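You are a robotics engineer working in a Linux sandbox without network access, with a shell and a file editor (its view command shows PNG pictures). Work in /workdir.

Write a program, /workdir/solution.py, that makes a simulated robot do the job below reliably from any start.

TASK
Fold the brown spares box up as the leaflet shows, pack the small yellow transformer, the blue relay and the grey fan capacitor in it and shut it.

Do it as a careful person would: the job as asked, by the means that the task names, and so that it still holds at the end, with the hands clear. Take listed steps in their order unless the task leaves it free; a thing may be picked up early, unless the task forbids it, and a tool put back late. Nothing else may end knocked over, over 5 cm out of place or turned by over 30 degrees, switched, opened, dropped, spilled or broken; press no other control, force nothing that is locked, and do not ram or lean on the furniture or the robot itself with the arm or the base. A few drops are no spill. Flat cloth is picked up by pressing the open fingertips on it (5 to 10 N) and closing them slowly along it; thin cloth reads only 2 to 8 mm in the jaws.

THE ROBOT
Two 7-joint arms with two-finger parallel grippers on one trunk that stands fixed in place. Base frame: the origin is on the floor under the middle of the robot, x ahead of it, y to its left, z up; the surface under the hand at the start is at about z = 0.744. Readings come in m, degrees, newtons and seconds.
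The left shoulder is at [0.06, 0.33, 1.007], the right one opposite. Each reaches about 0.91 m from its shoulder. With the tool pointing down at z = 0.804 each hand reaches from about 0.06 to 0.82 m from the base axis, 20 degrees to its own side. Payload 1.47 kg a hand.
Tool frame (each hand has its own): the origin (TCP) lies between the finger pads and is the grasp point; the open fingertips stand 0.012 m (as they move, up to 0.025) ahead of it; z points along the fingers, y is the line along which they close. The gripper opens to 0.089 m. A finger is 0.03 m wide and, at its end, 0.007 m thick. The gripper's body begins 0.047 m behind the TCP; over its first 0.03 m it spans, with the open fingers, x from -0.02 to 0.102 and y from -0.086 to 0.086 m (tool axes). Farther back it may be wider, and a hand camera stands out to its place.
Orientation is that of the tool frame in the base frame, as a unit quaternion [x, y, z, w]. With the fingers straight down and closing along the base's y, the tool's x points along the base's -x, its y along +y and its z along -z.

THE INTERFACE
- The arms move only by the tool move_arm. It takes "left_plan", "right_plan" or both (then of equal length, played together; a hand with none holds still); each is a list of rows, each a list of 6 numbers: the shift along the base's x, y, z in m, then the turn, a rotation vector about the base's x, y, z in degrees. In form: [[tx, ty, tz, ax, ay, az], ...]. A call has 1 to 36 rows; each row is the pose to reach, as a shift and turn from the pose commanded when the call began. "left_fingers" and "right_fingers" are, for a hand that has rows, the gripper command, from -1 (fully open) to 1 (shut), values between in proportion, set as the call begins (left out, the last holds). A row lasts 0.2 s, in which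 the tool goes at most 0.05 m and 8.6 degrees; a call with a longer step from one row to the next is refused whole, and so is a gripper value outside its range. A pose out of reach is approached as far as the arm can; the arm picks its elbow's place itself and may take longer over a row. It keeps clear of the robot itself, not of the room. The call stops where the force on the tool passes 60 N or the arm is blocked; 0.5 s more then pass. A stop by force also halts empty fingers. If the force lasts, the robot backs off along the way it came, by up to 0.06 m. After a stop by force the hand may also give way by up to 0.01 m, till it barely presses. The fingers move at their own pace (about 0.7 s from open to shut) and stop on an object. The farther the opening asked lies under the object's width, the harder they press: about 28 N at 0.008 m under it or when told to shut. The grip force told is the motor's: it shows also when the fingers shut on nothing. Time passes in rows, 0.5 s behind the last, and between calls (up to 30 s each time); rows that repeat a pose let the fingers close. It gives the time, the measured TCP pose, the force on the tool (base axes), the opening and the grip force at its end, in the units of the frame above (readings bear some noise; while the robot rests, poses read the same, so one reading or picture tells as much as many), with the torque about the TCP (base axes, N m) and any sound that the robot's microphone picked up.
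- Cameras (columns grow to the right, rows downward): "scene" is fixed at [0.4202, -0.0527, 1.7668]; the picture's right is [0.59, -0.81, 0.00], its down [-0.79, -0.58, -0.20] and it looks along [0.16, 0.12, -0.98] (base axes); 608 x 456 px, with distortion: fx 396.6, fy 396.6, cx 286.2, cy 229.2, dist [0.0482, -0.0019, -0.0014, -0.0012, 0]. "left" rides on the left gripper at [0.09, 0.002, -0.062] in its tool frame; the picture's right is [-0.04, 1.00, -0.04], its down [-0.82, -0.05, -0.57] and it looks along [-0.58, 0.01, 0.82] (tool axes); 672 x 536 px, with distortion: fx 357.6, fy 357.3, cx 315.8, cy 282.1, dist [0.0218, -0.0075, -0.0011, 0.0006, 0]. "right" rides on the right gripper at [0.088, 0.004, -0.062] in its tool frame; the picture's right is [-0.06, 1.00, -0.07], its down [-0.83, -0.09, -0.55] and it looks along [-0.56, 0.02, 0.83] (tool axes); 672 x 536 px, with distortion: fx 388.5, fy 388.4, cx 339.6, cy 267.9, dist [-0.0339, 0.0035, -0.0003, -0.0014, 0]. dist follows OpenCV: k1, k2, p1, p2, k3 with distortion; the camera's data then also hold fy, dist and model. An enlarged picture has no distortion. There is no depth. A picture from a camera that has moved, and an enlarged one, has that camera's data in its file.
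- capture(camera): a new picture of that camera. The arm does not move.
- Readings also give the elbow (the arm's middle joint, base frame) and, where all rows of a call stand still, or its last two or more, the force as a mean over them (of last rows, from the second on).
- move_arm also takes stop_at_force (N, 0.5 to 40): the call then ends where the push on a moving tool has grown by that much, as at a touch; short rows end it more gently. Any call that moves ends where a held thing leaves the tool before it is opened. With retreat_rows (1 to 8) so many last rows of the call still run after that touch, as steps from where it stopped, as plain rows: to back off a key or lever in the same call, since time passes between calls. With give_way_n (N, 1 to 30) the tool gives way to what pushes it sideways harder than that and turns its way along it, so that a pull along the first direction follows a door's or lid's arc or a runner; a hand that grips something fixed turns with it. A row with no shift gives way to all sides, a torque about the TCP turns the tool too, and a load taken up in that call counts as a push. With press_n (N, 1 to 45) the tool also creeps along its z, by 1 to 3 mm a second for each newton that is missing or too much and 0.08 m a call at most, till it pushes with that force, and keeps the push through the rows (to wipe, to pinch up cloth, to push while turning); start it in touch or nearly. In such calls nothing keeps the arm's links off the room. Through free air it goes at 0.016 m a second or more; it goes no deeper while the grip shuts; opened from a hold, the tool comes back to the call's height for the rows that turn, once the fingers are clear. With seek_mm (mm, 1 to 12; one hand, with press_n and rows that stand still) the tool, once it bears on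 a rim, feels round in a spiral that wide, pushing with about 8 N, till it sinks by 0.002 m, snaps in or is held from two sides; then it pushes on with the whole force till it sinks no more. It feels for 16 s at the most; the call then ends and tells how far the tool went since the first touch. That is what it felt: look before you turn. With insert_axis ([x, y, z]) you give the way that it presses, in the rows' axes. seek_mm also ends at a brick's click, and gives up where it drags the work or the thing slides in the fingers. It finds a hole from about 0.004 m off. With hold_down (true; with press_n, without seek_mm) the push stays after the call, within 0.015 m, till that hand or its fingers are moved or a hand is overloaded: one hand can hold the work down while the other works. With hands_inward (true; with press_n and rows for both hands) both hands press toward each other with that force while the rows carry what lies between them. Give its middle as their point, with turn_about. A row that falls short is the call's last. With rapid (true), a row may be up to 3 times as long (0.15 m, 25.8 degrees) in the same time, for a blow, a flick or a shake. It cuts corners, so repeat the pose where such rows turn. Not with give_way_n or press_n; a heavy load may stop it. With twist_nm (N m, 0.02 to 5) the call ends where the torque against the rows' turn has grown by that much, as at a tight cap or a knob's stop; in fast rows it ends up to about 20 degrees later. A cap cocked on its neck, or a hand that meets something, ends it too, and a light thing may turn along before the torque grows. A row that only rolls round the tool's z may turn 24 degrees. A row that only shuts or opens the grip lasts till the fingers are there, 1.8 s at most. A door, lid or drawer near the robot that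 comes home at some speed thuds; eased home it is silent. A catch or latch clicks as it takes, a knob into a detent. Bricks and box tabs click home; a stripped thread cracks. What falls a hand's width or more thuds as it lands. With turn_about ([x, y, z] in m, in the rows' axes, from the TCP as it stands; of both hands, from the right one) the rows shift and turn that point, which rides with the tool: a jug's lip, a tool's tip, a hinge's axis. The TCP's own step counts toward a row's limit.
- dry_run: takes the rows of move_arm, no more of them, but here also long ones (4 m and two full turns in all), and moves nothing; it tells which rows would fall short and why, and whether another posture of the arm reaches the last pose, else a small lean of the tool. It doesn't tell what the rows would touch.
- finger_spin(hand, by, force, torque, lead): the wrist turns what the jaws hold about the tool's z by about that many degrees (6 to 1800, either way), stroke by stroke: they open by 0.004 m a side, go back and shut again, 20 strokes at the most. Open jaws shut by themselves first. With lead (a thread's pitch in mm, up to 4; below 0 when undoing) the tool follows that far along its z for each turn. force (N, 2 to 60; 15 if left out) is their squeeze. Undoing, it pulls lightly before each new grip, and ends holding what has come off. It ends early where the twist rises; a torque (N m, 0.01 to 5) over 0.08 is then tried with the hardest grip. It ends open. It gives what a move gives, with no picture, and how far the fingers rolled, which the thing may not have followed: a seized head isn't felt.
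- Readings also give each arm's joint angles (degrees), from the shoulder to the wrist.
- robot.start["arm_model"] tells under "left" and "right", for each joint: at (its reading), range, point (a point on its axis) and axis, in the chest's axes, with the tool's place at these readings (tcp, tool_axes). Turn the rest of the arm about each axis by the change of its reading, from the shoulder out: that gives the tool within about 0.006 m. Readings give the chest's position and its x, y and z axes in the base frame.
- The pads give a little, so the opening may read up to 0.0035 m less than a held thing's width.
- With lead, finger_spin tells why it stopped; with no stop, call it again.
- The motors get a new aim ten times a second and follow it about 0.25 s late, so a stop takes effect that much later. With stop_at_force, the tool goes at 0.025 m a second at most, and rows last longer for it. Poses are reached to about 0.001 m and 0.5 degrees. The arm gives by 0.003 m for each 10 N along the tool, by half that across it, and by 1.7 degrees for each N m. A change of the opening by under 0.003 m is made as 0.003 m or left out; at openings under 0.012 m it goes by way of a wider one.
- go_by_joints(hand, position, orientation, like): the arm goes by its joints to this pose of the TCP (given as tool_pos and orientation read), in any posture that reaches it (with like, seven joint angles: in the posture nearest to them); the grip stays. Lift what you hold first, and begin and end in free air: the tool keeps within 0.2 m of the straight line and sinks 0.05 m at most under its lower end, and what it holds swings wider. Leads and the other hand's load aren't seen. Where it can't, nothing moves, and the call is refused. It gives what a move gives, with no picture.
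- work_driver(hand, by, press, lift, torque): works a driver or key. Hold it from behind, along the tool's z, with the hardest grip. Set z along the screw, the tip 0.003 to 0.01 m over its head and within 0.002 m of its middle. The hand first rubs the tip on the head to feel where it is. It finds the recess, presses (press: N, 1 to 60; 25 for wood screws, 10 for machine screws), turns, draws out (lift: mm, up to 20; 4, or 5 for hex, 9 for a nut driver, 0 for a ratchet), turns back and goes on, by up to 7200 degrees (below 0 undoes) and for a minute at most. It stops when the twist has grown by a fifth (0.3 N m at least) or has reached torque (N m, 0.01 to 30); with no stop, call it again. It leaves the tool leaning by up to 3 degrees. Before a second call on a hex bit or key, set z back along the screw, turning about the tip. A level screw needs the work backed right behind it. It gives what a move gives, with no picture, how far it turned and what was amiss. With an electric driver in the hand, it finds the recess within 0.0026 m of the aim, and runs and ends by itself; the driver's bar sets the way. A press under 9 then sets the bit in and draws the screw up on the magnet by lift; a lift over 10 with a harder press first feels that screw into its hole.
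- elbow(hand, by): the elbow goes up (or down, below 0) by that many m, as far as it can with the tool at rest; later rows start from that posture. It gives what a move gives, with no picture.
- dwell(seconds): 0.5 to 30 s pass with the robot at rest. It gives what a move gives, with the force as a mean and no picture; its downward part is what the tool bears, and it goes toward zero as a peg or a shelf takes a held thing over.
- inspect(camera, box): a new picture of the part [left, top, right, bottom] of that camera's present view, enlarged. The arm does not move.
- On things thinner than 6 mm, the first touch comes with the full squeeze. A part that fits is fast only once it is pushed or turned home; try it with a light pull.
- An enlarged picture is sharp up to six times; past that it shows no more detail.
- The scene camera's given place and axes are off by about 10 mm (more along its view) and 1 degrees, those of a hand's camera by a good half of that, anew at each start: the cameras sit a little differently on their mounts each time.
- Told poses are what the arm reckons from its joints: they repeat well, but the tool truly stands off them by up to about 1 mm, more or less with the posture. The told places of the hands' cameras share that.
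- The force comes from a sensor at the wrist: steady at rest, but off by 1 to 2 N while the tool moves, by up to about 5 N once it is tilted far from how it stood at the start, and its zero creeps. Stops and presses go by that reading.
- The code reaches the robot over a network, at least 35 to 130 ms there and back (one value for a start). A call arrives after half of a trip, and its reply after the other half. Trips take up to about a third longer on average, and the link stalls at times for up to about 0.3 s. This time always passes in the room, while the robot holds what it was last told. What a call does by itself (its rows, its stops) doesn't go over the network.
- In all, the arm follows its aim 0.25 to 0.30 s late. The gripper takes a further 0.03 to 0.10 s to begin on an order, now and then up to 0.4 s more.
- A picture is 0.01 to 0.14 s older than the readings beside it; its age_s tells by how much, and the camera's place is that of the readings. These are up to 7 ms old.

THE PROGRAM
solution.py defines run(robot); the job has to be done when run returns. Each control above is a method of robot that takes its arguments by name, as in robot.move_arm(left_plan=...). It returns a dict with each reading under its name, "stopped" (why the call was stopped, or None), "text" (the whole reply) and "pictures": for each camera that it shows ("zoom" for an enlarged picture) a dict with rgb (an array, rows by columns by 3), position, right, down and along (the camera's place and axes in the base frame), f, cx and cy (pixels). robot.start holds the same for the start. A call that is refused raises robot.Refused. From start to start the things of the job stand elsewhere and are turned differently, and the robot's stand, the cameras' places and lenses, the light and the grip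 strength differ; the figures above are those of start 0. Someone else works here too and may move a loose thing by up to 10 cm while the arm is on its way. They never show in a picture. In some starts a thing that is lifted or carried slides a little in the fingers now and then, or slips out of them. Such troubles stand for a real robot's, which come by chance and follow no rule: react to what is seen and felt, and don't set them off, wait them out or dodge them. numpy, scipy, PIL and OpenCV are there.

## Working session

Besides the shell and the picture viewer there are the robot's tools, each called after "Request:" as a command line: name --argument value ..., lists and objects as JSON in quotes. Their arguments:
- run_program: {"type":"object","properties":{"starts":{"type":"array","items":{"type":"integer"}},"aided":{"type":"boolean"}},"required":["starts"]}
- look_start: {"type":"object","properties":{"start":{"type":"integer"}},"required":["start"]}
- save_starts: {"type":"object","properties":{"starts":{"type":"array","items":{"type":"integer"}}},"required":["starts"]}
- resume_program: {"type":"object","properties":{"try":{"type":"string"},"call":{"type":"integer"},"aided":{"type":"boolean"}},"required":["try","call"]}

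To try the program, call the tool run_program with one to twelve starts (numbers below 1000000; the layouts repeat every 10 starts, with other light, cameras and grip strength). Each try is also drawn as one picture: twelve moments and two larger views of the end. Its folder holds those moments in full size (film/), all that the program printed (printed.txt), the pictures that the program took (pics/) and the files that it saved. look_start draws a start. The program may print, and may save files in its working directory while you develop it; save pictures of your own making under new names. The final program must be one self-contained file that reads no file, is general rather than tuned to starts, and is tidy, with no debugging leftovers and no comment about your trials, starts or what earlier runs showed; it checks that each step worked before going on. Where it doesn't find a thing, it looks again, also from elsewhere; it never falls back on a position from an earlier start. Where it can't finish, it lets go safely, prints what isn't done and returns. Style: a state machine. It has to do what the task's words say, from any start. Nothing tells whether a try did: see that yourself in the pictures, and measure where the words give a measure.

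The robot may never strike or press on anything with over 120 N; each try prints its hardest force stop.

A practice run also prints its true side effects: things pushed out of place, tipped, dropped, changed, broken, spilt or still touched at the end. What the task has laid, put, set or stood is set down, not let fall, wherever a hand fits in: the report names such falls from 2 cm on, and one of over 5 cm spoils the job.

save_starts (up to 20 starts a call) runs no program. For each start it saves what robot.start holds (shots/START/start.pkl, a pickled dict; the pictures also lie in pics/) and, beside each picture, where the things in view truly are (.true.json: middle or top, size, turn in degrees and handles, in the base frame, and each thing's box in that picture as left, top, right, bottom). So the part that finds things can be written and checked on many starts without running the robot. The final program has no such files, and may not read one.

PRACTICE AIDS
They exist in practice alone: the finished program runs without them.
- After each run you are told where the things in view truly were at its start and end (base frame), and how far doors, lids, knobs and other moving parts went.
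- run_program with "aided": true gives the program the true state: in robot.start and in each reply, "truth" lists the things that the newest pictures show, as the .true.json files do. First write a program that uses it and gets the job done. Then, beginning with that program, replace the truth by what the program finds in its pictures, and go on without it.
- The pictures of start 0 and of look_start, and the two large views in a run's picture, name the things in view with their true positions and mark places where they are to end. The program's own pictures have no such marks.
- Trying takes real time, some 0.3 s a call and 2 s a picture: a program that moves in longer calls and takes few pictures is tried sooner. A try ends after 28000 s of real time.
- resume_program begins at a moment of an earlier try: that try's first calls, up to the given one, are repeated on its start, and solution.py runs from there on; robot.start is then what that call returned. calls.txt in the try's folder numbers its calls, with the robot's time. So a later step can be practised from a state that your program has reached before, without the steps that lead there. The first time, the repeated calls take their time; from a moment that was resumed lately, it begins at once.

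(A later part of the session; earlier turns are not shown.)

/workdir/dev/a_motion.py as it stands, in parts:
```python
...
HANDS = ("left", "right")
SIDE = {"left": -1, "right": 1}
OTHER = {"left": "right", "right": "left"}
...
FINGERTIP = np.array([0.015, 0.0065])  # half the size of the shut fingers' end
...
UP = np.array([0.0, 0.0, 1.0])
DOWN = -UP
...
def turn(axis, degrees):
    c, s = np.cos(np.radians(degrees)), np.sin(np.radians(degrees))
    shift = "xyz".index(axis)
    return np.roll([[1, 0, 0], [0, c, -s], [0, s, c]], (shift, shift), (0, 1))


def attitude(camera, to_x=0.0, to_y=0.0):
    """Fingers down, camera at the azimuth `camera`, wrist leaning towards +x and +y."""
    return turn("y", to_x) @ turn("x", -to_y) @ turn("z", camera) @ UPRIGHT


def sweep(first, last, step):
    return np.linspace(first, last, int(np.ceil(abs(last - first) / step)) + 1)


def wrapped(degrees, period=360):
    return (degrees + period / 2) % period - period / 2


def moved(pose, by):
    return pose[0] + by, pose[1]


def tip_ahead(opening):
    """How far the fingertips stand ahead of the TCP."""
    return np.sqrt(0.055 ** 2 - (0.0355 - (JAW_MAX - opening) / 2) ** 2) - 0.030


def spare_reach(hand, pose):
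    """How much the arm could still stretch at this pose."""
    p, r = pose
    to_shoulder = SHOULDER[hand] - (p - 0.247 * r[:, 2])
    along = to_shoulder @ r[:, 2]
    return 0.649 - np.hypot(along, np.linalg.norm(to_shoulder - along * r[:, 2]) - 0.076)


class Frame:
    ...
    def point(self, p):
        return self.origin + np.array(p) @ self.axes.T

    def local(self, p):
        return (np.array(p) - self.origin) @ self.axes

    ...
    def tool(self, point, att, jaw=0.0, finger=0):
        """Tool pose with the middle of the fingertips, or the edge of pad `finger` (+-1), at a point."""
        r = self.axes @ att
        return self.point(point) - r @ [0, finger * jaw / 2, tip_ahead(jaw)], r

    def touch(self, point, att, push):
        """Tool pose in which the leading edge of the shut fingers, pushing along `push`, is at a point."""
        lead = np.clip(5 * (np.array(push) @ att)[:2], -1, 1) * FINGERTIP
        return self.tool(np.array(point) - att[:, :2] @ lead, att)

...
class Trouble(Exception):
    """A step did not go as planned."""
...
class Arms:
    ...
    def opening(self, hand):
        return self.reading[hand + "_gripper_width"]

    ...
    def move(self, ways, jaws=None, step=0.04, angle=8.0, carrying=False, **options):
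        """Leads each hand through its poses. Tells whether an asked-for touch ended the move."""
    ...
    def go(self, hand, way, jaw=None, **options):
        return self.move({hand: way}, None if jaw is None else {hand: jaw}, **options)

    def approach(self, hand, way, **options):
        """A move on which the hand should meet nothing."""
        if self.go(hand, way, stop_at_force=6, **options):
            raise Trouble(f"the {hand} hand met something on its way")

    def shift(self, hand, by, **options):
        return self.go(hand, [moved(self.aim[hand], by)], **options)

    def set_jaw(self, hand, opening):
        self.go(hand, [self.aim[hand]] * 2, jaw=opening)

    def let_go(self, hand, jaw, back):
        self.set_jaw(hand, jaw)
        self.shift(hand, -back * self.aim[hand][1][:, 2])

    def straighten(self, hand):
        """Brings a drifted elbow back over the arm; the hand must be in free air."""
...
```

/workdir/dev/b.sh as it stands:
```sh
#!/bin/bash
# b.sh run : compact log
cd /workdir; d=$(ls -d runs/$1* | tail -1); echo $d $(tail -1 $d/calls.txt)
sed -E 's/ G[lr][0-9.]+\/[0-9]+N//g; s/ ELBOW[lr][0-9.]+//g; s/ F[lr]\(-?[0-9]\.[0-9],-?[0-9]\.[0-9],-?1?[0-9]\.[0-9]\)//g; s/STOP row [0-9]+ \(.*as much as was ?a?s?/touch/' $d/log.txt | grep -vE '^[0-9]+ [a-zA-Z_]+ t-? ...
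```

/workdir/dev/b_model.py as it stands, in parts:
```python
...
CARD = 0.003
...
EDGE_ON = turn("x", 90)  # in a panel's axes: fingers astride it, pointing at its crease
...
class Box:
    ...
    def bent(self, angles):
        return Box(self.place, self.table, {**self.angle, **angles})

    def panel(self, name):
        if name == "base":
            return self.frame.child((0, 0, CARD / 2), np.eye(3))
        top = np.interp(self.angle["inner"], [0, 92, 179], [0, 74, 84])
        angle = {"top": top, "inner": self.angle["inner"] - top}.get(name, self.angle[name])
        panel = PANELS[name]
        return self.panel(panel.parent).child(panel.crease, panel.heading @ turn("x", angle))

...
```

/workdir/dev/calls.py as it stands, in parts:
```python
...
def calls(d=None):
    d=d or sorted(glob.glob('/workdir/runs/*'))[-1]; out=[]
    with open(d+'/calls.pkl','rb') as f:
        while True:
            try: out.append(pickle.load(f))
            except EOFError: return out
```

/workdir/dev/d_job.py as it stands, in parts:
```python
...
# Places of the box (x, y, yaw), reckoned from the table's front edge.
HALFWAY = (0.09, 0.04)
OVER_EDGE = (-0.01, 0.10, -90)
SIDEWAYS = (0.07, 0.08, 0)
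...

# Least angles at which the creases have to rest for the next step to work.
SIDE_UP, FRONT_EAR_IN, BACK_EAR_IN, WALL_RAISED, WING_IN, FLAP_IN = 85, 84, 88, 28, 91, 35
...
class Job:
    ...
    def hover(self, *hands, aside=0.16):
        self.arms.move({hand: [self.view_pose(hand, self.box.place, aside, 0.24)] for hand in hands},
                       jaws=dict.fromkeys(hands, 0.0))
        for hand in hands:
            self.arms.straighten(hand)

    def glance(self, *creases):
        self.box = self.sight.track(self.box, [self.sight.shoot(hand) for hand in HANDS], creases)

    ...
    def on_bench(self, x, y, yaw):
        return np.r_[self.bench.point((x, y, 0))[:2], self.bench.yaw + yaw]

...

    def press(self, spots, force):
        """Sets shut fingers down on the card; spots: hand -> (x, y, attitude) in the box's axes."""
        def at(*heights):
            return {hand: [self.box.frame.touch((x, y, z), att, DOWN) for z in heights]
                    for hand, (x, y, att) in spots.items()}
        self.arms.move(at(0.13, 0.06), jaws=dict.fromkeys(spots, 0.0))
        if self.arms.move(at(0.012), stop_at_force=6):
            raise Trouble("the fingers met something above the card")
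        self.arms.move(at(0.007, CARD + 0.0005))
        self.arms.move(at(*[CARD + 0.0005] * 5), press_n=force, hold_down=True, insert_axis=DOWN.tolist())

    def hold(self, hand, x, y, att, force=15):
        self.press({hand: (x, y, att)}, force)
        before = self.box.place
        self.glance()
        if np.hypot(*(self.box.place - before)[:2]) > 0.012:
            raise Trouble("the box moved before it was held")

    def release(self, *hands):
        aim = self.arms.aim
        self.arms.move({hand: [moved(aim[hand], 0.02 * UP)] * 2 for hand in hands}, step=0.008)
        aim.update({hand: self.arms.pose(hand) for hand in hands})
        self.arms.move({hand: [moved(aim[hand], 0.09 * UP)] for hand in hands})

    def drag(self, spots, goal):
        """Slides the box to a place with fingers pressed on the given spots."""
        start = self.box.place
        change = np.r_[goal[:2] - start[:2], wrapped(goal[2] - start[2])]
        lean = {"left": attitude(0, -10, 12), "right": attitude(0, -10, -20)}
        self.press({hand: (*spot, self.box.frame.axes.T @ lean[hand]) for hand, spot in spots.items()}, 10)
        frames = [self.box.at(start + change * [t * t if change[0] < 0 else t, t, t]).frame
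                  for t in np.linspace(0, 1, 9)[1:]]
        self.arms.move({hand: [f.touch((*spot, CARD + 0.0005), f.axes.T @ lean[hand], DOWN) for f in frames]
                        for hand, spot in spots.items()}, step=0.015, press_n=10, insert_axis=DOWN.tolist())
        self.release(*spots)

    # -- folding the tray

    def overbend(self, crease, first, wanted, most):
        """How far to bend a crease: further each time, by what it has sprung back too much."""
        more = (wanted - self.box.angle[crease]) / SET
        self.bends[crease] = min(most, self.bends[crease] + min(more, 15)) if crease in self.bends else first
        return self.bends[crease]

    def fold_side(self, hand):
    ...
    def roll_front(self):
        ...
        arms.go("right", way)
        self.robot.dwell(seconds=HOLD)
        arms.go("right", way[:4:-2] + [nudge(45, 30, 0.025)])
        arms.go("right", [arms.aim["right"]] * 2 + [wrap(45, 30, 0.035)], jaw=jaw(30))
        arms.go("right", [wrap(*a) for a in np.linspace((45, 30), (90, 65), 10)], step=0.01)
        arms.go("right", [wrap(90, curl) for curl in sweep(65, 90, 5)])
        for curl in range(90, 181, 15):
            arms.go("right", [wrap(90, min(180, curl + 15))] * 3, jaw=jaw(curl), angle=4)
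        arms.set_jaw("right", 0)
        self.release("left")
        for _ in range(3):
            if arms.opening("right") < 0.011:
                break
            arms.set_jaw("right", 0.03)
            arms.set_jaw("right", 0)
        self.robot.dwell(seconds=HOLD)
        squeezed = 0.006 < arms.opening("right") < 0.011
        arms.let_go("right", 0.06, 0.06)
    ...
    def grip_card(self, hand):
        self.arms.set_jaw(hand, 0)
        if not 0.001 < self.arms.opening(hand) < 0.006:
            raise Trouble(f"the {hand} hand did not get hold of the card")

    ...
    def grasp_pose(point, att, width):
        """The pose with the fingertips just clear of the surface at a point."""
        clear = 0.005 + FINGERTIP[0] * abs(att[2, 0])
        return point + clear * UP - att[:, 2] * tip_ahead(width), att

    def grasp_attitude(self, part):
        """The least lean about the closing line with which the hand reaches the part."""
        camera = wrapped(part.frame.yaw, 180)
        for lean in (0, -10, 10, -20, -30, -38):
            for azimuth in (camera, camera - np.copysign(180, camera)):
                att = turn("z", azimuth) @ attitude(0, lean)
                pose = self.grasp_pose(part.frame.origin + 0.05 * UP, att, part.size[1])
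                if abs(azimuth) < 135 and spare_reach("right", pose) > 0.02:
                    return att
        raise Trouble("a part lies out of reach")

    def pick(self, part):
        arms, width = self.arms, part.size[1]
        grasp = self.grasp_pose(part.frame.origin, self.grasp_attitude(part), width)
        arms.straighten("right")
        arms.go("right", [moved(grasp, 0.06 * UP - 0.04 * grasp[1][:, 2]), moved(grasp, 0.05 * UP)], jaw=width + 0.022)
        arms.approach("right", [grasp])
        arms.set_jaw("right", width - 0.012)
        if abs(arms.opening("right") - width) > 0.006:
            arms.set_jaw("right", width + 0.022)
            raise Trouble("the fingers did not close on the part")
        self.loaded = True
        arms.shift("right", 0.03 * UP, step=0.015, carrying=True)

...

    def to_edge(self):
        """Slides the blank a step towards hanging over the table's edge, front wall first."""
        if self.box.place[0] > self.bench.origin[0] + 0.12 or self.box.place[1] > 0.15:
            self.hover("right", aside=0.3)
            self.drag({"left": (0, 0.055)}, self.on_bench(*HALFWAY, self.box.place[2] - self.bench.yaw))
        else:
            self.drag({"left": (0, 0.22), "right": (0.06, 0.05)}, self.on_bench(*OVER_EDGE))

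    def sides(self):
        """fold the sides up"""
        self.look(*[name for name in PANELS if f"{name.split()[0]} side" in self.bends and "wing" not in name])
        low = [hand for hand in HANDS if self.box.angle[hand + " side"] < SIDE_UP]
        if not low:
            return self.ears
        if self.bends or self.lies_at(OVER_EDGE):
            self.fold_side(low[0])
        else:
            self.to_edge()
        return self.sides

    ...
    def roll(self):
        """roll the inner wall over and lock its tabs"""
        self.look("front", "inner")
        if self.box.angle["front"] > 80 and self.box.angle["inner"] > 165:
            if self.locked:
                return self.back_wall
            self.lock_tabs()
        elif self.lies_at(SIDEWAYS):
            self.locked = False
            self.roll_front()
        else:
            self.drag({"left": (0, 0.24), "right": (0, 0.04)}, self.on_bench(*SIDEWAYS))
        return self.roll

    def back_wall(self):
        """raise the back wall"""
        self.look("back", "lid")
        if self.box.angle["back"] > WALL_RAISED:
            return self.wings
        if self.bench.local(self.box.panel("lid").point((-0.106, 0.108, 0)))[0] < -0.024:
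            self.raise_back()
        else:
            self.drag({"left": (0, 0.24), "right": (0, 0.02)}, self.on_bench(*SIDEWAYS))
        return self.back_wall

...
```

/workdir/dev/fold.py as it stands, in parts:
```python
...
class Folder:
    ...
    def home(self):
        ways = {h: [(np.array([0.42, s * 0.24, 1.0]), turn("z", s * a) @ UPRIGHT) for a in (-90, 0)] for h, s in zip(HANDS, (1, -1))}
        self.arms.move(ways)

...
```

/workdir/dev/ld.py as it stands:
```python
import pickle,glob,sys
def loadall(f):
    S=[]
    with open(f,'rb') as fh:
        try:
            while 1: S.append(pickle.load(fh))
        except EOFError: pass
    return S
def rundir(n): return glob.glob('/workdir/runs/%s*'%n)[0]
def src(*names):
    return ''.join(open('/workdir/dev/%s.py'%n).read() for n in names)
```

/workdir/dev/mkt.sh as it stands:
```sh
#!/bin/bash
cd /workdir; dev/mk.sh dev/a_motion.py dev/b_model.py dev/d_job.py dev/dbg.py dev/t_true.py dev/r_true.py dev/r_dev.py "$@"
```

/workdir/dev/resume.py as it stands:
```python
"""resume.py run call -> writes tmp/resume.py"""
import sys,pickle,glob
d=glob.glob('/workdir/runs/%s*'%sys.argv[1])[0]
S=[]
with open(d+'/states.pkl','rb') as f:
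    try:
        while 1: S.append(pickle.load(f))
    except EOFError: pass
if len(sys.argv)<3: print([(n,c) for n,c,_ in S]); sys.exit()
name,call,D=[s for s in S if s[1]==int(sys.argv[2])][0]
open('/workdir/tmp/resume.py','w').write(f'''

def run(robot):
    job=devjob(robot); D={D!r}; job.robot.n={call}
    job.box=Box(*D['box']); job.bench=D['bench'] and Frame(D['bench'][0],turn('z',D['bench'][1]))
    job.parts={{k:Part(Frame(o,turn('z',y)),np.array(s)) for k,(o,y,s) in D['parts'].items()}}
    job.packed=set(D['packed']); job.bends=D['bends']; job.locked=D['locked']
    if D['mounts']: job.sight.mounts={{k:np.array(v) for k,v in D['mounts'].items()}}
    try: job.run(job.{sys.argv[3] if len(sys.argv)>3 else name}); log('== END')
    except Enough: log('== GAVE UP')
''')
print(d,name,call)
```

```bash
cd /workdir; python3 - <<'E'
import re
s=open('dev/d_job.py').read()
a=s.index('    def drag(self, spots, goal):'); b=s.index('    # -- folding the tray')
s=s[:a]+'''    def touch_down(self, hand, pose, depth):
        """Lowers the shut fingers from above. Tells whether they met something near the pose."""
        self.arms.go(hand, [moved(pose, 0.12 * UP), moved(pose, 0.04 * UP)], jaw=0.0)
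        self.arms.approach(hand, [moved(pose, 0.006 * UP)])
        return self.arms.go(hand, [moved(pose, depth * DOWN)], step=0.001, stop_at_force=2.5)

    def edge_pusher(self, hand, spot, heading, lean):
        """Sets the shut fingers down beside the blank, narrow side first: the broad side would climb it.

        Gives their pose against the edge as a function of the box's place.
        """
        push = turn("z", heading)[:, 0]
        att = turn("z", heading) @ attitude(wrapped(heading + 45, 180) - 45 - heading, lean)
        height = 0.0005

        def pose(place, gap=0.0):
            return self.box.at(place).frame.touch((*spot, height) - gap * push, att, push)

        if self.touch_down(hand, pose(self.box.place, 0.008), 0.003):
            height += self.arms.aim[hand][0][2] - pose(self.box.place)[0][2]
        if height > 0.002:
            raise Trouble("the fingers came down on the card, not beside it")
        return pose

    def shove(self, by):
        """Pushes the blank at one edge, through its middle, as nearly along `by` as that edge allows."""
        x, y, _ = by @ self.box.frame.axes
        wanted = np.degrees(np.arctan2(y, x))
        heading = min(EDGES, key=lambda h: abs(wrapped(wanted - h)))
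        hand, distance = EDGES[heading]
        slant = np.radians(np.clip(wrapped(wanted - heading), -12, 12))
        way = turn("z", heading + np.degrees(slant))[:, 0]
        self.hover(OTHER[hand], aside=0.42)
        pose = self.edge_pusher(hand, MIDDLE - way[:2] * distance / np.cos(slant), heading, 20)
        self.box = self.box.at(self.box.place + self.box.frame.axes @ way * (way @ (x, y, 0)))
        self.arms.approach(hand, [pose(self.box.place)])
        self.arms.go(hand, [moved(pose(self.box.place, 0.006), z * UP) for z in (0.002, 0.1)])

    def pivot(self, pin, angle):
        """Pins the blank down with one hand while the other pushes it round by a front ear."""
        arms, box, pusher = self.arms, self.box, "right" if angle < 0 else "left"
        holder, s = OTHER[pusher], SIDE[pusher]
        centre = box.frame.point((*pin, CARD))
        self.hover(pusher, aside=0.25)
        if not self.touch_down(holder, box.frame.tool((*pin, CARD), attitude(90)), 0.002):
            raise Trouble("the fingers did not meet the card")
        p, r = moved(arms.aim[holder], 0.002 * DOWN)
        arms.go(holder, [(p, r)])
        pose = self.edge_pusher(pusher, (s * 0.1335, -0.095), 90 + 90 * s, 0)
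        ways = {holder: [], pusher: [pose(box.place)]}
        for a in sweep(0, angle, 3):
            self.box = box.at((*(centre + turn("z", a) @ (box.frame.origin - centre))[:2], box.place[2] + a))
            ways[holder].append((centre + turn("z", a) @ (p - centre), turn("z", a) @ r))
            ways[pusher].append(pose(self.box.place))
        arms.move({holder: ways[holder], pusher: ways[pusher][1:]})
        arms.go(pusher, [moved(pose(self.box.place, 0.006), z * UP) for z in (0.002, 0.1)])
        self.release(holder)

    def slide_tray(self, place):
        """Slides the box along by its upright left side."""
        def pose(box):
            return box.bent({"left side": 90}).panel("left side").tool((0, 0.026, 0), EDGE_ON, CARD)

        start, change = self.box.place, self.on_bench(*place) - self.box.place
        self.hover("right", aside=0.3)
        self.arms.go("left", [moved(pose(self.box), z * UP) for z in (0.1, 0.045)], jaw=0.04)
        self.arms.approach("left", [pose(self.box)])
        self.grip_card("left")
        way = [self.box.at(start + change * (t * t, t, t)) for t in np.linspace(0, 1, 16)]
        self.arms.go("left", [pose(box) for box in way], step=0.015, angle=4)
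        self.box = way[-1]
        self.arms.let_go("left", 0.03, 0.08)

'''+s[b:]
a=s.index('    def press(self, spots, force):'); b=s.index('    def touch_down(')
s=s[:a]+'''    def hold(self, hand, x, y, att, force=15):
        """Holds the base down with shut fingers."""
        def at(*heights):
            return [self.box.frame.touch((x, y, z), att, DOWN) for z in heights]

        self.arms.go(hand, at(0.13, 0.06), jaw=0.0)
        self.arms.approach(hand, at(0.012))
        self.arms.go(hand, at(0.007, CARD + 0.0005))
        self.arms.go(hand, at(CARD + 0.0005) * 5, press_n=force, hold_down=True, insert_axis=DOWN.tolist())
        before = self.box.place
        self.glance()
        if np.hypot(*(self.box.place - before)[:2]) > 0.012:
            raise Trouble("the box moved before it was held")

    def release(self, hand):
        arms = self.arms
        arms.go(hand, [moved(arms.aim[hand], 0.02 * UP)] * 2, step=0.008)
        arms.aim[hand] = arms.pose(hand)
        arms.shift(hand, 0.09 * UP)

'''+s[b:]
a=s.index('    def to_edge(self):'); b=s.index('    def sides(self):')
s=s[:a]+'''    def to_edge(self):
        """Moves the blank a step towards hanging over the table's edge, front wall first."""
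        frame, goal = self.box.frame, self.box.at(self.on_bench(*OVER_EDGE)).frame
        angle = wrapped(goal.yaw - frame.yaw)
        # The one point of the blank that already lies where it has to end.
        pole = np.linalg.lstsq(np.eye(2) - turn("z", angle)[:2, :2], frame.local(goal.origin)[:2])[0]
        if np.all(np.abs(pole - PIN) < 0.06):
            self.pivot(pole, angle)
        elif abs(angle) > 30:
            self.shove(goal.point((*PIN, 0)) - frame.point((*PIN, 0)))
        else:
            self.pivot(PIN, angle + 45)

'''+s[b:]
s=s.replace('''            self.drag({"left": (0, 0.24), "right": (0, 0.04)}, self.on_bench(*SIDEWAYS))''','''            self.slide_tray(SIDEWAYS)''')
s=s.replace('''            self.drag({"left": (0, 0.24), "right": (0, 0.02)}, self.on_bench(*SIDEWAYS))''','''            self.slide_tray(SIDEWAYS)''')
s=s.replace('''HALFWAY = (0.09, 0.04)\n''','')
s=s.replace('''# Least angles''','''# On the flat blank: its middle, the best place for a pin, and for each direction of a push
# the hand that gives it and the distance of the pushed edge from the middle.
MIDDLE = np.array([0.0, 0.055])
PIN = np.array([0.0, 0.135])
EDGES = {-90: ("left", 0.2505), 180: ("left", 0.135), 0: ("left", 0.135), 90: ("right", 0.235)}

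# Least angles''')
a=s.index('    def grasp_attitude(self, part):'); b=s.index('        arms.straighten("right")\n        arms.go("right", [moved(grasp, 0.06')
s=s[:a]+'''    def grasp(self, part):
        """The grip with the least lean that reaches the part, and the part's width in it."""
        grips = []
        for quarter in range(4):
            azimuth, width = wrapped(part.frame.yaw + 90 * quarter), part.size[1 - quarter % 2]
            for lean in (10, 0, -10, -20, -30, -38, -45):
                pose = self.grasp_pose(part.frame.origin, turn("z", azimuth) @ attitude(0, lean), width)
                if abs(azimuth) < 135 and spare_reach("right", pose) > 0.015:
                    grips.append((abs(lean) + 25 * (quarter % 2) + abs(azimuth) / 20, pose, width))
        if not grips:
            raise Trouble("a part lies out of reach")
        return min(grips, key=lambda grip: grip[0])[1:]

    def pick(self, part):
        arms = self.arms
        grasp, width = self.grasp(part)
'''+s[b:]
s=s.replace('''        arms.set_jaw("right", width - 0.012)
        if abs(arms.opening("right") - width) > 0.006:''','''        arms.set_jaw("right", 0)
        if abs(arms.opening("right") - width) > 0.012:''')
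s=s.replace('''        ways = {holder: [], pusher: [pose(box.place)]}''','''        ways = {holder: [], pusher: []}''').replace('''arms.move({holder: ways[holder], pusher: ways[pusher][1:]})''','''arms.move(ways)''')
open('dev/d_job.py','w').write(s)
E
python3 dev/resume.py 043_start3 86; dev/mkt.sh tmp/resume.py
```

```text
/workdir/runs/043_start3 sides 86
```

Request:
resume_program --try "043_start3" --call 86 --aided true

```text
start 3: the program crashed; ended at 129 s after 4 calls; force stops 0; side effects: none; picture: runs/047_start3/film.png
truly, at the start (base frame, m): brown spares box middle [0.619, 0.263, 0.736], turned -31.0 degrees; small yellow transformer middle [0.651, -0.126, 0.746], turned 137.0 degrees; brown spares box inside top [0.619, 0.264, 0.738], turned -31.0 degrees; blue relay middle [0.805, -0.038, 0.746], turned 37.0 degrees; grey fan capacitor middle [0.724, -0.069, 0.745], turned -47.0 degrees; brown spares box left front ear middle [0.471, 0.233, 0.736], turned to -0.0 degrees (shut 90.0, open 0.0); brown spares box inner wall middle [0.538, 0.13, 0.736], turned to 0.0 degrees (shut 90.0, open 0.0); brown spares box wall top middle [0.552, 0.153, 0.736], turned to -0.0 degrees (shut 90.0, open 0.0); brown spares box front wall middle [0.566, 0.177, 0.736], turned to -0.0 degrees (shut 90.0, open 0.0); brown spares box left side middle [0.524, 0.32, 0.736], turned to -0.0 degrees (shut 90.0, open 0.0); brown spares box right front ear middle [0.66, 0.118, 0.736], turned to -0.0 degrees (shut 90.0, open 0.0); brown spares box left back ear middle [0.576, 0.406, 0.736], turned to 0.0 degrees (shut 90.0, open 0.0); brown spares box right side middle [0.713, 0.206, 0.736], turned to 0.0 degrees (shut 90.0, open 0.0); brown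 spares box back wall middle [0.671, 0.349, 0.736], turned to -0.0 degrees (shut 90.0, open 0.0); brown spares box right back ear middle [0.765, 0.291, 0.736], turned to 0.0 degrees (shut 90.0, open 0.0)
truly, at the end (base frame, m): brown spares box middle [0.619, 0.263, 0.737], turned -31.0 degrees; brown spares box inside top [0.619, 0.264, 0.738], turned -31.0 degrees; blue relay middle [0.593, -0.287, 0.746], turned 2.0 degrees; grey fan capacitor middle [0.597, -0.363, 0.745], turned -88.0 degrees; brown spares box left back ear middle [0.576, 0.406, 0.737], turned to 0.0 degrees (shut 90.0, open 0.0); brown spares box inner wall middle [0.538, 0.13, 0.736], turned to 0.0 degrees (shut 90.0, open 0.0); brown spares box wall top middle [0.552, 0.153, 0.736], turned to 0.0 degrees (shut 90.0, open 0.0); brown spares box front wall middle [0.566, 0.177, 0.736], turned to -0.0 degrees (shut 90.0, open 0.0); brown spares box right front ear middle [0.66, 0.118, 0.736], turned to -0.0 degrees (shut 90.0, open 0.0); brown spares box left lid wing middle [0.636, 0.485, 0.736], turned to 0.0 degrees (shut 90.0, open 0.0); brown spares box left side middle [0.524, 0.32, 0.737], turned to 0.0 degrees (shut 90.0, open 0.0); brown spares box back wall middle [0.671, 0.349, 0.737], turned to -0.0 degrees (shut 90.0, open 0.0); brown spares box lid middle [0.72, 0.431, 0.736], turned to -0.0 degrees (shut 90.0, open 0.0); brown spares box right side middle [0.713, 0.206, 0.737], turned to -0.0 degrees (shut 90.0, open 0.0); brown spares box left front ear middle [0.471, 0.233, 0.737], turned to -0.0 degrees (shut 90.0, open 0.0); brown spares box lid flap middle [0.767, 0.509, 0.736], turned to 0.0 degrees (shut 90.0, open 0.0)
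truly, parts that move: brown spares box left front ear turns from 90 (shut) to 0 (open) degrees: -0 at the start, -0 to -0 on the way, -0 at the end; brown spares box inner wall turns from 90 (shut) to 0 (open) degrees: 0 at the start, 0 to 0 on the way, 0 at the end; brown spares box wall top turns from 90 (shut) to 0 (open) degrees: -0 at the start, -0 to -0 on the way, 0 at the end; brown spares box front wall turns from 90 (shut) to 0 (open) degrees: -0 at the start, -0 to -0 on the way, -0 at the end; brown spares box left side turns from 90 (shut) to 0 (open) degrees: -0 at the start, -0 to -0 on the way, 0 at the end; brown spares box right front ear turns from 90 (shut) to 0 (open) degrees: -0 at the start, -0 to -0 on the way, -0 at the end; brown spares box left back ear turns from 90 (shut) to 0 (open) degrees: 0 at the start, 0 to 0 on the way, 0 at the end; brown spares box right side turns from 90 (shut) to 0 (open) degrees: 0 at the start, 0 to 0 on the way, -0 at the end
Traceback (most recent call last):
  File "solution.py", line 1149, in run
    try: job.run(job.sides); log('== END')
         ~~~~~~~^^^^^^^^^^^
  File "solution.py", line 991, in run
    state = state()
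  File "solution.py", line 1130, in g
    return f(self)
  File "solution.py", line 870, in sides
    self.to_edge()
    ~~~~~~~~~~~~^^
  File "solution.py", line 857, in to_edge
    self.shove(goal.point((*PIN, 0)) - frame.point((*PIN, 0)))
    ~~~~~~~~~~^^^^^^^^^^^^^^^^^^^^^^^^^^^^^^^^^^^^^^^^^^^^^^^^
  File "solution.py", line 407, in shove
    heading = min(EDGES, key=lambda h: abs(wrapped(wanted - h)))
ValueError: The truth value of an array with more than one element is ambiguous. Use a.any() or a.all()
```

```bash
cd /workdir; python3 dev/s.py 047; dev/b.sh 047 | head -50
```

```text
##### 047_start3 90 129.2 s capture
sides@86 box(619,263,737)y-31t0 
runs/047_start3 90 129.2 s capture
== sides at call 86
87 moveLR box(619,263,737)y-31t0
```

```bash
cd /workdir; sed -i 's/EDGES/TABLES/g' dev/t_true.py; sed -i 's/EDGES/SHOVES/g' dev/d_job.py; dev/mkt.sh tmp/resume.py
```

```text
(no output)
```

Request:
resume_program --try "043_start3" --call 86 --aided true

```text
start 3: the program ran to its end; ended at 185 s after 31 calls; force stops 0; side effects: none; picture: runs/048_start3/film.png
truly, at the start (base frame, m): brown spares box middle [0.619, 0.263, 0.736], turned -31.0 degrees; small yellow transformer middle [0.651, -0.126, 0.746], turned 137.0 degrees; brown spares box inside top [0.619, 0.264, 0.738], turned -31.0 degrees; blue relay middle [0.805, -0.038, 0.746], turned 37.0 degrees; grey fan capacitor middle [0.724, -0.069, 0.745], turned -47.0 degrees; brown spares box left front ear middle [0.471, 0.233, 0.736], turned to -0.0 degrees (shut 90.0, open 0.0); brown spares box inner wall middle [0.538, 0.13, 0.736], turned to 0.0 degrees (shut 90.0, open 0.0); brown spares box wall top middle [0.552, 0.153, 0.736], turned to -0.0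 degrees (shut 90.0, open 0.0); brown spares box front wall middle [0.566, 0.177, 0.736], turned to -0.0 degrees (shut 90.0, open 0.0); brown spares box left side middle [0.524, 0.32, 0.736], turned to -0.0 degrees (shut 90.0, open 0.0); brown spares box right front ear middle [0.66, 0.118, 0.736], turned to -0.0 degrees (shut 90.0, open 0.0); brown spares box left back ear middle [0.576, 0.406, 0.736], turned to 0.0 degrees (shut 90.0, open 0.0); brown spares box right side middle [0.713, 0.206, 0.736], turned to 0.0 degrees (shut 90.0, open 0.0); brown spares box back wall middle [0.671, 0.349, 0.736], turned to -0.0 degrees (shut 90.0, open 0.0); brown spares box right back ear middle [0.765, 0.291, 0.736], turned to 0.0 degrees (shut 90.0, open 0.0)
truly, at the end (base frame, m): brown spares box middle [0.597, 0.2, 0.737], turned -30.0 degrees; brown spares box inside top [0.598, 0.201, 0.738], turned -30.0 degrees; blue relay middle [0.593, -0.287, 0.746], turned 2.0 degrees; grey fan capacitor middle [0.597, -0.363, 0.745], turned -88.0 degrees; brown spares box lid flap middle [0.74, 0.449, 0.736], turned to -0.0 degrees (shut 90.0, open 0.0); brown spares box left lid wing middle [0.61, 0.423, 0.737], turned to 0.0 degrees (shut 90.0, open 0.0); brown spares box lid middle [0.695, 0.37, 0.737], turned to 0.0 degrees (shut 90.0, open 0.0); brown spares box right lid wing middle [0.783, 0.323, 0.737], turned to 0.0 degrees (shut 90.0, open 0.0); brown spares box back wall middle [0.647, 0.287, 0.737], turned to -0.0 degrees (shut 90.0, open 0.0); brown spares box left back ear middle [0.551, 0.342, 0.737], turned to 0.0 degrees (shut 90.0, open 0.0); brown spares box right back ear middle [0.743, 0.232, 0.737], turned to 0.0 degrees (shut 90.0, open 0.0); brown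 spares box left side middle [0.501, 0.255, 0.737], turned to 0.0 degrees (shut 90.0, open 0.0); brown spares box right side middle [0.693, 0.145, 0.737], turned to -0.0 degrees (shut 90.0, open 0.0); brown spares box right front ear middle [0.642, 0.056, 0.737], turned to 0.0 degrees (shut 90.0, open 0.0); brown spares box inner wall middle [0.52, 0.065, 0.736], turned to 0.0 degrees (shut 90.0, open 0.0); brown spares box wall top middle [0.533, 0.089, 0.737], turned to 0.0 degrees (shut 90.0, open 0.0)
truly, parts that move: brown spares box left front ear turns from 90 (shut) to 0 (open) degrees: -0 at the start, -0 to -0 on the way, -0 at the end; brown spares box inner wall turns from 90 (shut) to 0 (open) degrees: 0 at the start, 0 to 0 on the way, 0 at the end; brown spares box wall top turns from 90 (shut) to 0 (open) degrees: -0 at the start, -0 to -0 on the way, 0 at the end; brown spares box front wall turns from 90 (shut) to 0 (open) degrees: -0 at the start, -0 to -0 on the way, -0 at the end; brown spares box left side turns from 90 (shut) to 0 (open) degrees: -0 at the start, -0 to -0 on the way, 0 at the end; brown spares box right front ear turns from 90 (shut) to 0 (open) degrees: -0 at the start, -0 to -0 on the way, 0 at the end; brown spares box left back ear turns from 90 (shut) to 0 (open) degrees: 0 at the start, 0 to 0 on the way, 0 at the end; brown spares box right side turns from 90 (shut) to 0 (open) degrees: 0 at the start, 0 to 0 on the way, -0 at the end
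```

```bash
cd /workdir; python3 dev/s.py 048; dev/b.sh 048 | head -40
```

```text
##### 048_start3 117 185.1 s move_arm
    PRINT While trying to fold the sides up: the left hand met something on its way
sides@86 box(610,239,737)y-31t0 
    PRINT While trying to fold the sides up: the left hand met something on its way
sides@97 box(601,213,737)y-30t0 
    PRINT While trying to fold the sides up: the left hand met something on its way
sides@108 box(597,200,737)y-30t0 
GAVE UP  
runs/048_start3 117 185.1 s move_arm
== sides at call 86
87 moveLR box(619,263,737)y-31t0
94 moveL touch
95 moveL box(610,239,737)y-31t0 touch
PRINT While trying to fold the sides up: the left hand met something on its way
== sides at call 97
105 moveL touch
106 moveL box(601,213,737)y-30t0 touch
PRINT While trying to fold the sides up: the left hand met something on its way
== sides at call 108
116 moveL touch
117 moveL box(597,200,737)y-30t0 touch
PRINT While trying to fold the sides up: the left hand met something on its way
== GAVE UP
```

```bash
cd /workdir; cat > dev/tips.py <<'E'
"""tips.py run first last : lowest fingertip corner over the table, forces"""
import sys; sys.path.insert(0,'/workdir/dev')
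from ld import *
exec(src('a_motion'))
np.set_printoptions(precision=1,suppress=True)
d=rundir(sys.argv[1]); C=loadall(d+'/calls.pkl'); S=loadall(d+'/states.pkl'); n0=S[0][1]; table=S[-1][2]['box'][1]
for i,(name,kw,r) in enumerate(C,n0+1):
    if int(sys.argv[2])<=i<=int(sys.argv[3]) and 'left_tool_pos' in r:
        o='%d %s'%(i,name[:4])
        for h in HANDS:
            R=Rotation.from_quat(r[h+'_orientation']).as_matrix(); t=np.array(r[h+'_tool_pos'])+R[:,2]*tip_ahead(r[h+'_gripper_width'])
            low=t[2]-np.abs(R[2,:2])@FINGERTIP-table
            if low<0.06: o+=' | %s %s low%.1f F%s G%.1f'%(h[0],t[:2]*1000,low*1000,np.array(r[h+'_wrist_force']),r[h+'_gripper_width']*1000)
        print(o,(r['stopped'] or '')[:150])
E
python3 dev/tips.py 048 90 117
```

```text
91 move 
92 move | l [742.3 571. ] low41.2 F[ 0.1 -0.1  0.2] G0.0 
93 move | l [741.7 571.4] low6.6 F[-0.1  0.  -0.1] G0.0 
94 move | l [741.6 571.4] low0.0 F[0.1 0.1 0.2] G0.0 stopped in row 8 (left hand): the force on the tool changed by as much as was asked; the commanded pose now lies on the row's line, as far along as th
95 move | l [732.8 544.9] low0.4 F[ 0.1 -0.1 -0.2] G0.0 stopped in row 1 (left hand): the force on the tool changed by as much as was asked; the commanded pose now lies on the row's line, as far along as th
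96 move 
97 move 
98 move 
99 go_b 
102 move 
103 move | l [734.2 547.4] low42.8 F[ 0.4 -0.1  0.5] G0.0 
104 move | l [732.4 547.3] low6.4 F[ 0.2 -0.1 -0.2] G0.0 
105 move | l [732.8 547.1] low0.3 F[ 0.1 -0.1  0.3] G0.0 stopped in row 9 (left hand): the force on the tool changed by as much as was asked; the commanded pose now lies on the row's line, as far along as th
106 move | l [723.7 520.4] low0.1 F[-0.1 -0.4  0.8] G0.0 stopped in row 1 (left hand): the force on the tool changed by as much as was asked; the commanded pose now lies on the row's line, as far along as th
107 move 
108 move 
109 move 
110 go_b 
113 move 
114 move | l [718.3 523.5] low40.3 F[ 0.1 -0.2 -0.6] G0.0 
115 move | l [718.1 523.1] low6.4 F[ 0.2 -0.2 -0.2] G0.0 
116 move | l [718.4 523.2] low0.1 F[ 0.2 -0.1 -0.1] G0.0 stopped in row 8 (left hand): the force on the tool changed by as much as was asked; the commanded pose now lies on the row's line, as far along as th
117 move | l [713.3 509. ] low0.3 F[ 0.  -0.2 -0.2] G0.0 stopped in row 1 (left hand): the force on the tool changed by as much as was asked; the commanded pose now lies on the row's line, as far along as th
```

```bash
cd /workdir; python3 - <<'E'
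s=open('dev/d_job.py').read()
s=s.replace('''        height = 0.0005

        def pose(place, gap=0.0):
            return self.box.at(place).frame.touch((*spot, height) - gap * push, att, push)

        if self.touch_down(hand, pose(self.box.place, 0.008), 0.003):
            height += self.arms.aim[hand][0][2] - pose(self.box.place)[0][2]
        if height > 0.002:
            raise Trouble("the fingers came down on the card, not beside it")
        return pose
''','''        height = 0.0

        def pose(place, gap=0.0):
            return self.box.at(place).frame.touch((*spot, height) - gap * push, att, push)

        if self.touch_down(hand, pose(self.box.place, 0.008), 0.003):
            height = self.arms.pose(hand)[0][2] - pose(self.box.place)[0][2]
        if height > 0.002:
            raise Trouble("the fingers came down on the card, not beside it")
        height += 0.0006
        self.arms.go(hand, [pose(self.box.place, 0.008)])
        return pose
''')
s=s.replace('''        self.arms.approach(hand, [pose(self.box.place)])
''','''        self.arms.go(hand, [pose(self.box.place)], step=0.01)
''')
open('dev/d_job.py','w').write(s)
E
dev/mkt.sh tmp/resume.py
```

```text
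(no output)
```

Request:
resume_program --try "043_start3" --call 86 --aided true

```text
start 3: the program ran to its end; ended at 410 s after 157 calls; force stops 0; side effects: none; picture: runs/049_start3/film.png
truly, at the start (base frame, m): brown spares box middle [0.619, 0.263, 0.736], turned -31.0 degrees; small yellow transformer middle [0.651, -0.126, 0.746], turned 137.0 degrees; brown spares box inside top [0.619, 0.264, 0.738], turned -31.0 degrees; blue relay middle [0.805, -0.038, 0.746], turned 37.0 degrees; grey fan capacitor middle [0.724, -0.069, 0.745], turned -47.0 degrees; brown spares box left front ear middle [0.471, 0.233, 0.736], turned to -0.0 degrees (shut 90.0, open 0.0); brown spares box inner wall middle [0.538, 0.13, 0.736], turned to 0.0 degrees (shut 90.0, open 0.0); brown spares box wall top middle [0.552, 0.153, 0.736], turned to -0.0 degrees (shut 90.0, open 0.0); brown spares box front wall middle [0.566, 0.177, 0.736], turned to -0.0 degrees (shut 90.0, open 0.0); brown spares box left side middle [0.524, 0.32, 0.736], turned to -0.0 degrees (shut 90.0, open 0.0); brown spares box right front ear middle [0.66, 0.118, 0.736], turned to -0.0 degrees (shut 90.0, open 0.0); brown spares box left back ear middle [0.576, 0.406, 0.736], turned to 0.0 degrees (shut 90.0, open 0.0); brown spares box right side middle [0.713, 0.206, 0.736], turned to 0.0 degrees (shut 90.0, open 0.0); brown spares box back wall middle [0.671, 0.349, 0.736], turned to -0.0 degrees (shut 90.0, open 0.0); brown spares box right back ear middle [0.765, 0.291, 0.736], turned to 0.0 degrees (shut 90.0, open 0.0)
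truly, at the end (base frame, m): brown spares box middle [0.507, 0.041, 0.737], turned -44.0 degrees; brown spares box inside top [0.508, 0.042, 0.738], turned -44.0 degrees; blue relay middle [0.593, -0.287, 0.746], turned 2.0 degrees; grey fan capacitor middle [0.597, -0.363, 0.745], turned -88.0 degrees; brown spares box left front ear middle [0.356, 0.044, 0.737], turned to -0.4 degrees (shut 90.0, open 0.0); brown spares box back wall middle [0.577, 0.113, 0.737], turned to 0.1 degrees (shut 90.0, open 0.0); brown spares box lid middle [0.644, 0.181, 0.736], turned to 0.0 degrees (shut 90.0, open 0.0); brown spares box left side middle [0.428, 0.118, 0.737], turned to -0.0 degrees (shut 90.0, open 0.0); brown spares box left back ear middle [0.498, 0.189, 0.737], turned to 0.5 degrees (shut 90.0, open 0.0); brown spares box right back ear middle [0.656, 0.035, 0.737], turned to 0.2 degrees (shut 90.0, open 0.0); brown spares box left lid wing middle [0.574, 0.253, 0.737], turned to 0.2 degrees (shut 90.0, open 0.0); brown spares box right lid wing middle [0.718, 0.114, 0.737], turned to 0.1 degrees (shut 90.0, open 0.0); brown spares box front wall middle [0.437, -0.032, 0.737], turned to -0.9 degrees (shut 90.0, open 0.0); brown spares box wall top middle [0.418, -0.051, 0.736], turned to -0.0 degrees (shut 90.0, open 0.0); brown spares box lid flap middle [0.707, 0.247, 0.737], turned to 0.0 degrees (shut 90.0, open 0.0); brown spares box inner wall middle [0.399, -0.071, 0.736], turned to 0.0 degrees (shut 90.0, open 0.0)
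truly, parts that move: brown spares box left front ear turns from 90 (shut) to 0 (open) degrees: -0 at the start, -0.9 to -0 on the way, -0.4 at the end; brown spares box inner wall turns from 90 (shut) to 0 (open) degrees: 0 at the start, 0 to 0 on the way, 0 at the end; brown spares box wall top turns from 90 (shut) to 0 (open) degrees: -0 at the start, -0 to -0 on the way, -0 at the end; brown spares box front wall turns from 90 (shut) to 0 (open) degrees: -0 at the start, -3.7 to -0 on the way, -0.9 at the end; brown spares box left side turns from 90 (shut) to 0 (open) degrees: -0 at the start, -0.4 to -0 on the way, -0 at the end; brown spares box right front ear turns from 90 (shut) to 0 (open) degrees: -0 at the start, -2.6 to -0 on the way, -1.6 at the end; brown spares box left back ear turns from 90 (shut) to 0 (open) degrees: 0 at the start, 0 to 0.5 on the way, 0.5 at the end; brown spares box right side turns from 90 (shut) to 0 (open) degrees: 0 at the start, 0 to 1.1 on the way, 0.2 at the end
```

```bash
cd /workdir; python3 dev/s.py 049; python3 dev/tips.py 049 90 120 | cut -c1-150
```

```text
##### 049_start3 243 410.4 s move_arm
sides@86 box(519,-3,737)y-28t0 
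sides@97 box(480,22,737)y-42t0 
sides@113 box(458,53,736)y-54t0 
sides@131 box(496,23,737)y-52t0 
sides@142 box(466,83,736)y-71t0 
sides@160 box(506,30,737)y-45t0 
sides@178 box(473,70,736)y-62t0 
sides@194 box(502,35,737)y-44t0 
sides@210 box(467,98,736)y-73t0 
    PRINT Not done: fold the sides up; fold the ears in; raise the front wall; roll the inner wall over and lock its tabs; raise the back wall; fold the lid's wings in; fold the lid's flap in; pack the pa
sides@226 box(507,41,737)y-44t0 
END  
91 move 
92 move | l [742.4 571.2] low40.7 F[ 0.1 -0.1  0.3] G0.0 
93 move | l [741.6 571.1] low5.9 F[-0.1  0.  -0.1] G0.0 
94 move | l [742.3 571.4] low0.0 F[0.2 0.1 0.2] G0.0 stopped in row 9 (left hand): the force on the tool changed by as much as was asked; the commande
95 move | l [742.4 571.3] low0.0 F[ 0.   0.  -0.1] G0.0 
96 move | l [645.6 295.4] low-0.0 F[0.5 0.4 1.1] G0.0 
97 move 
98 move 
101 move 
102 move | l [587.8  81.6] low42.7 F[0.3 0.  0. ] G0.0 
103 move | l [587.9  81.8] low9.1 F[ 0.1 -0.2 -0.2] G0.0 
104 move | l [588.2  81.6] low3.3 F[0.2 0.  0.2] G0.0 stopped in row 8 (left hand): the force on the tool changed by as much as was asked; the command
105 move | l [588.2  81.5] low3.2 F[-1.4  0.8  3.7] G0.0 
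106 move | l [588.3  81.5] low3.2 F[-1.6  0.9  3.7] G0.0 | r [ 612.2 -160.2] low39.3 F[ 0.5  0.1 -0.1] G0.0 
107 move | l [588.3  81.5] low3.2 F[-1.6  0.9  4. ] G0.0 | r [ 612.1 -160.4] low5.8 F[ 0.2 -0.1  0.2] G0.0 
108 move | l [588.3  81.5] low3.3 F[0.2 0.  0.5] G0.0 | r [ 612.9 -160.6] low0.5 F[ 0.1 -0.2  0.6] G0.0 stopped in row 8 (right hand): the force on th
109 move | l [588.2  81.5] low3.3 F[ 0.1 -0.1  0.3] G0.0 | r [ 612.9 -160.5] low0.5 F[ 0.3 -0.1  0.2] G0.0 
110 move | l [587.9  82.5] low3.6 F[0.6 0.4 0.7] G0.0 | r [389.8 -51.7] low1.4 F[0.1 0.  0.4] G0.0 
111 move | l [587.5  81.9] low3.4 F[ 0.2  0.  -0.2] G0.0 
112 move | l [587.4  81.7] low23.4 F[ 0.2  0.  -0.1] G0.0 
113 move 
114 move 
115 go_b 
118 move 
119 go_b 
120 move | l [571.1  61.9] low43.0 F[-0.1 -0.2 -0.3] G0.0 
```

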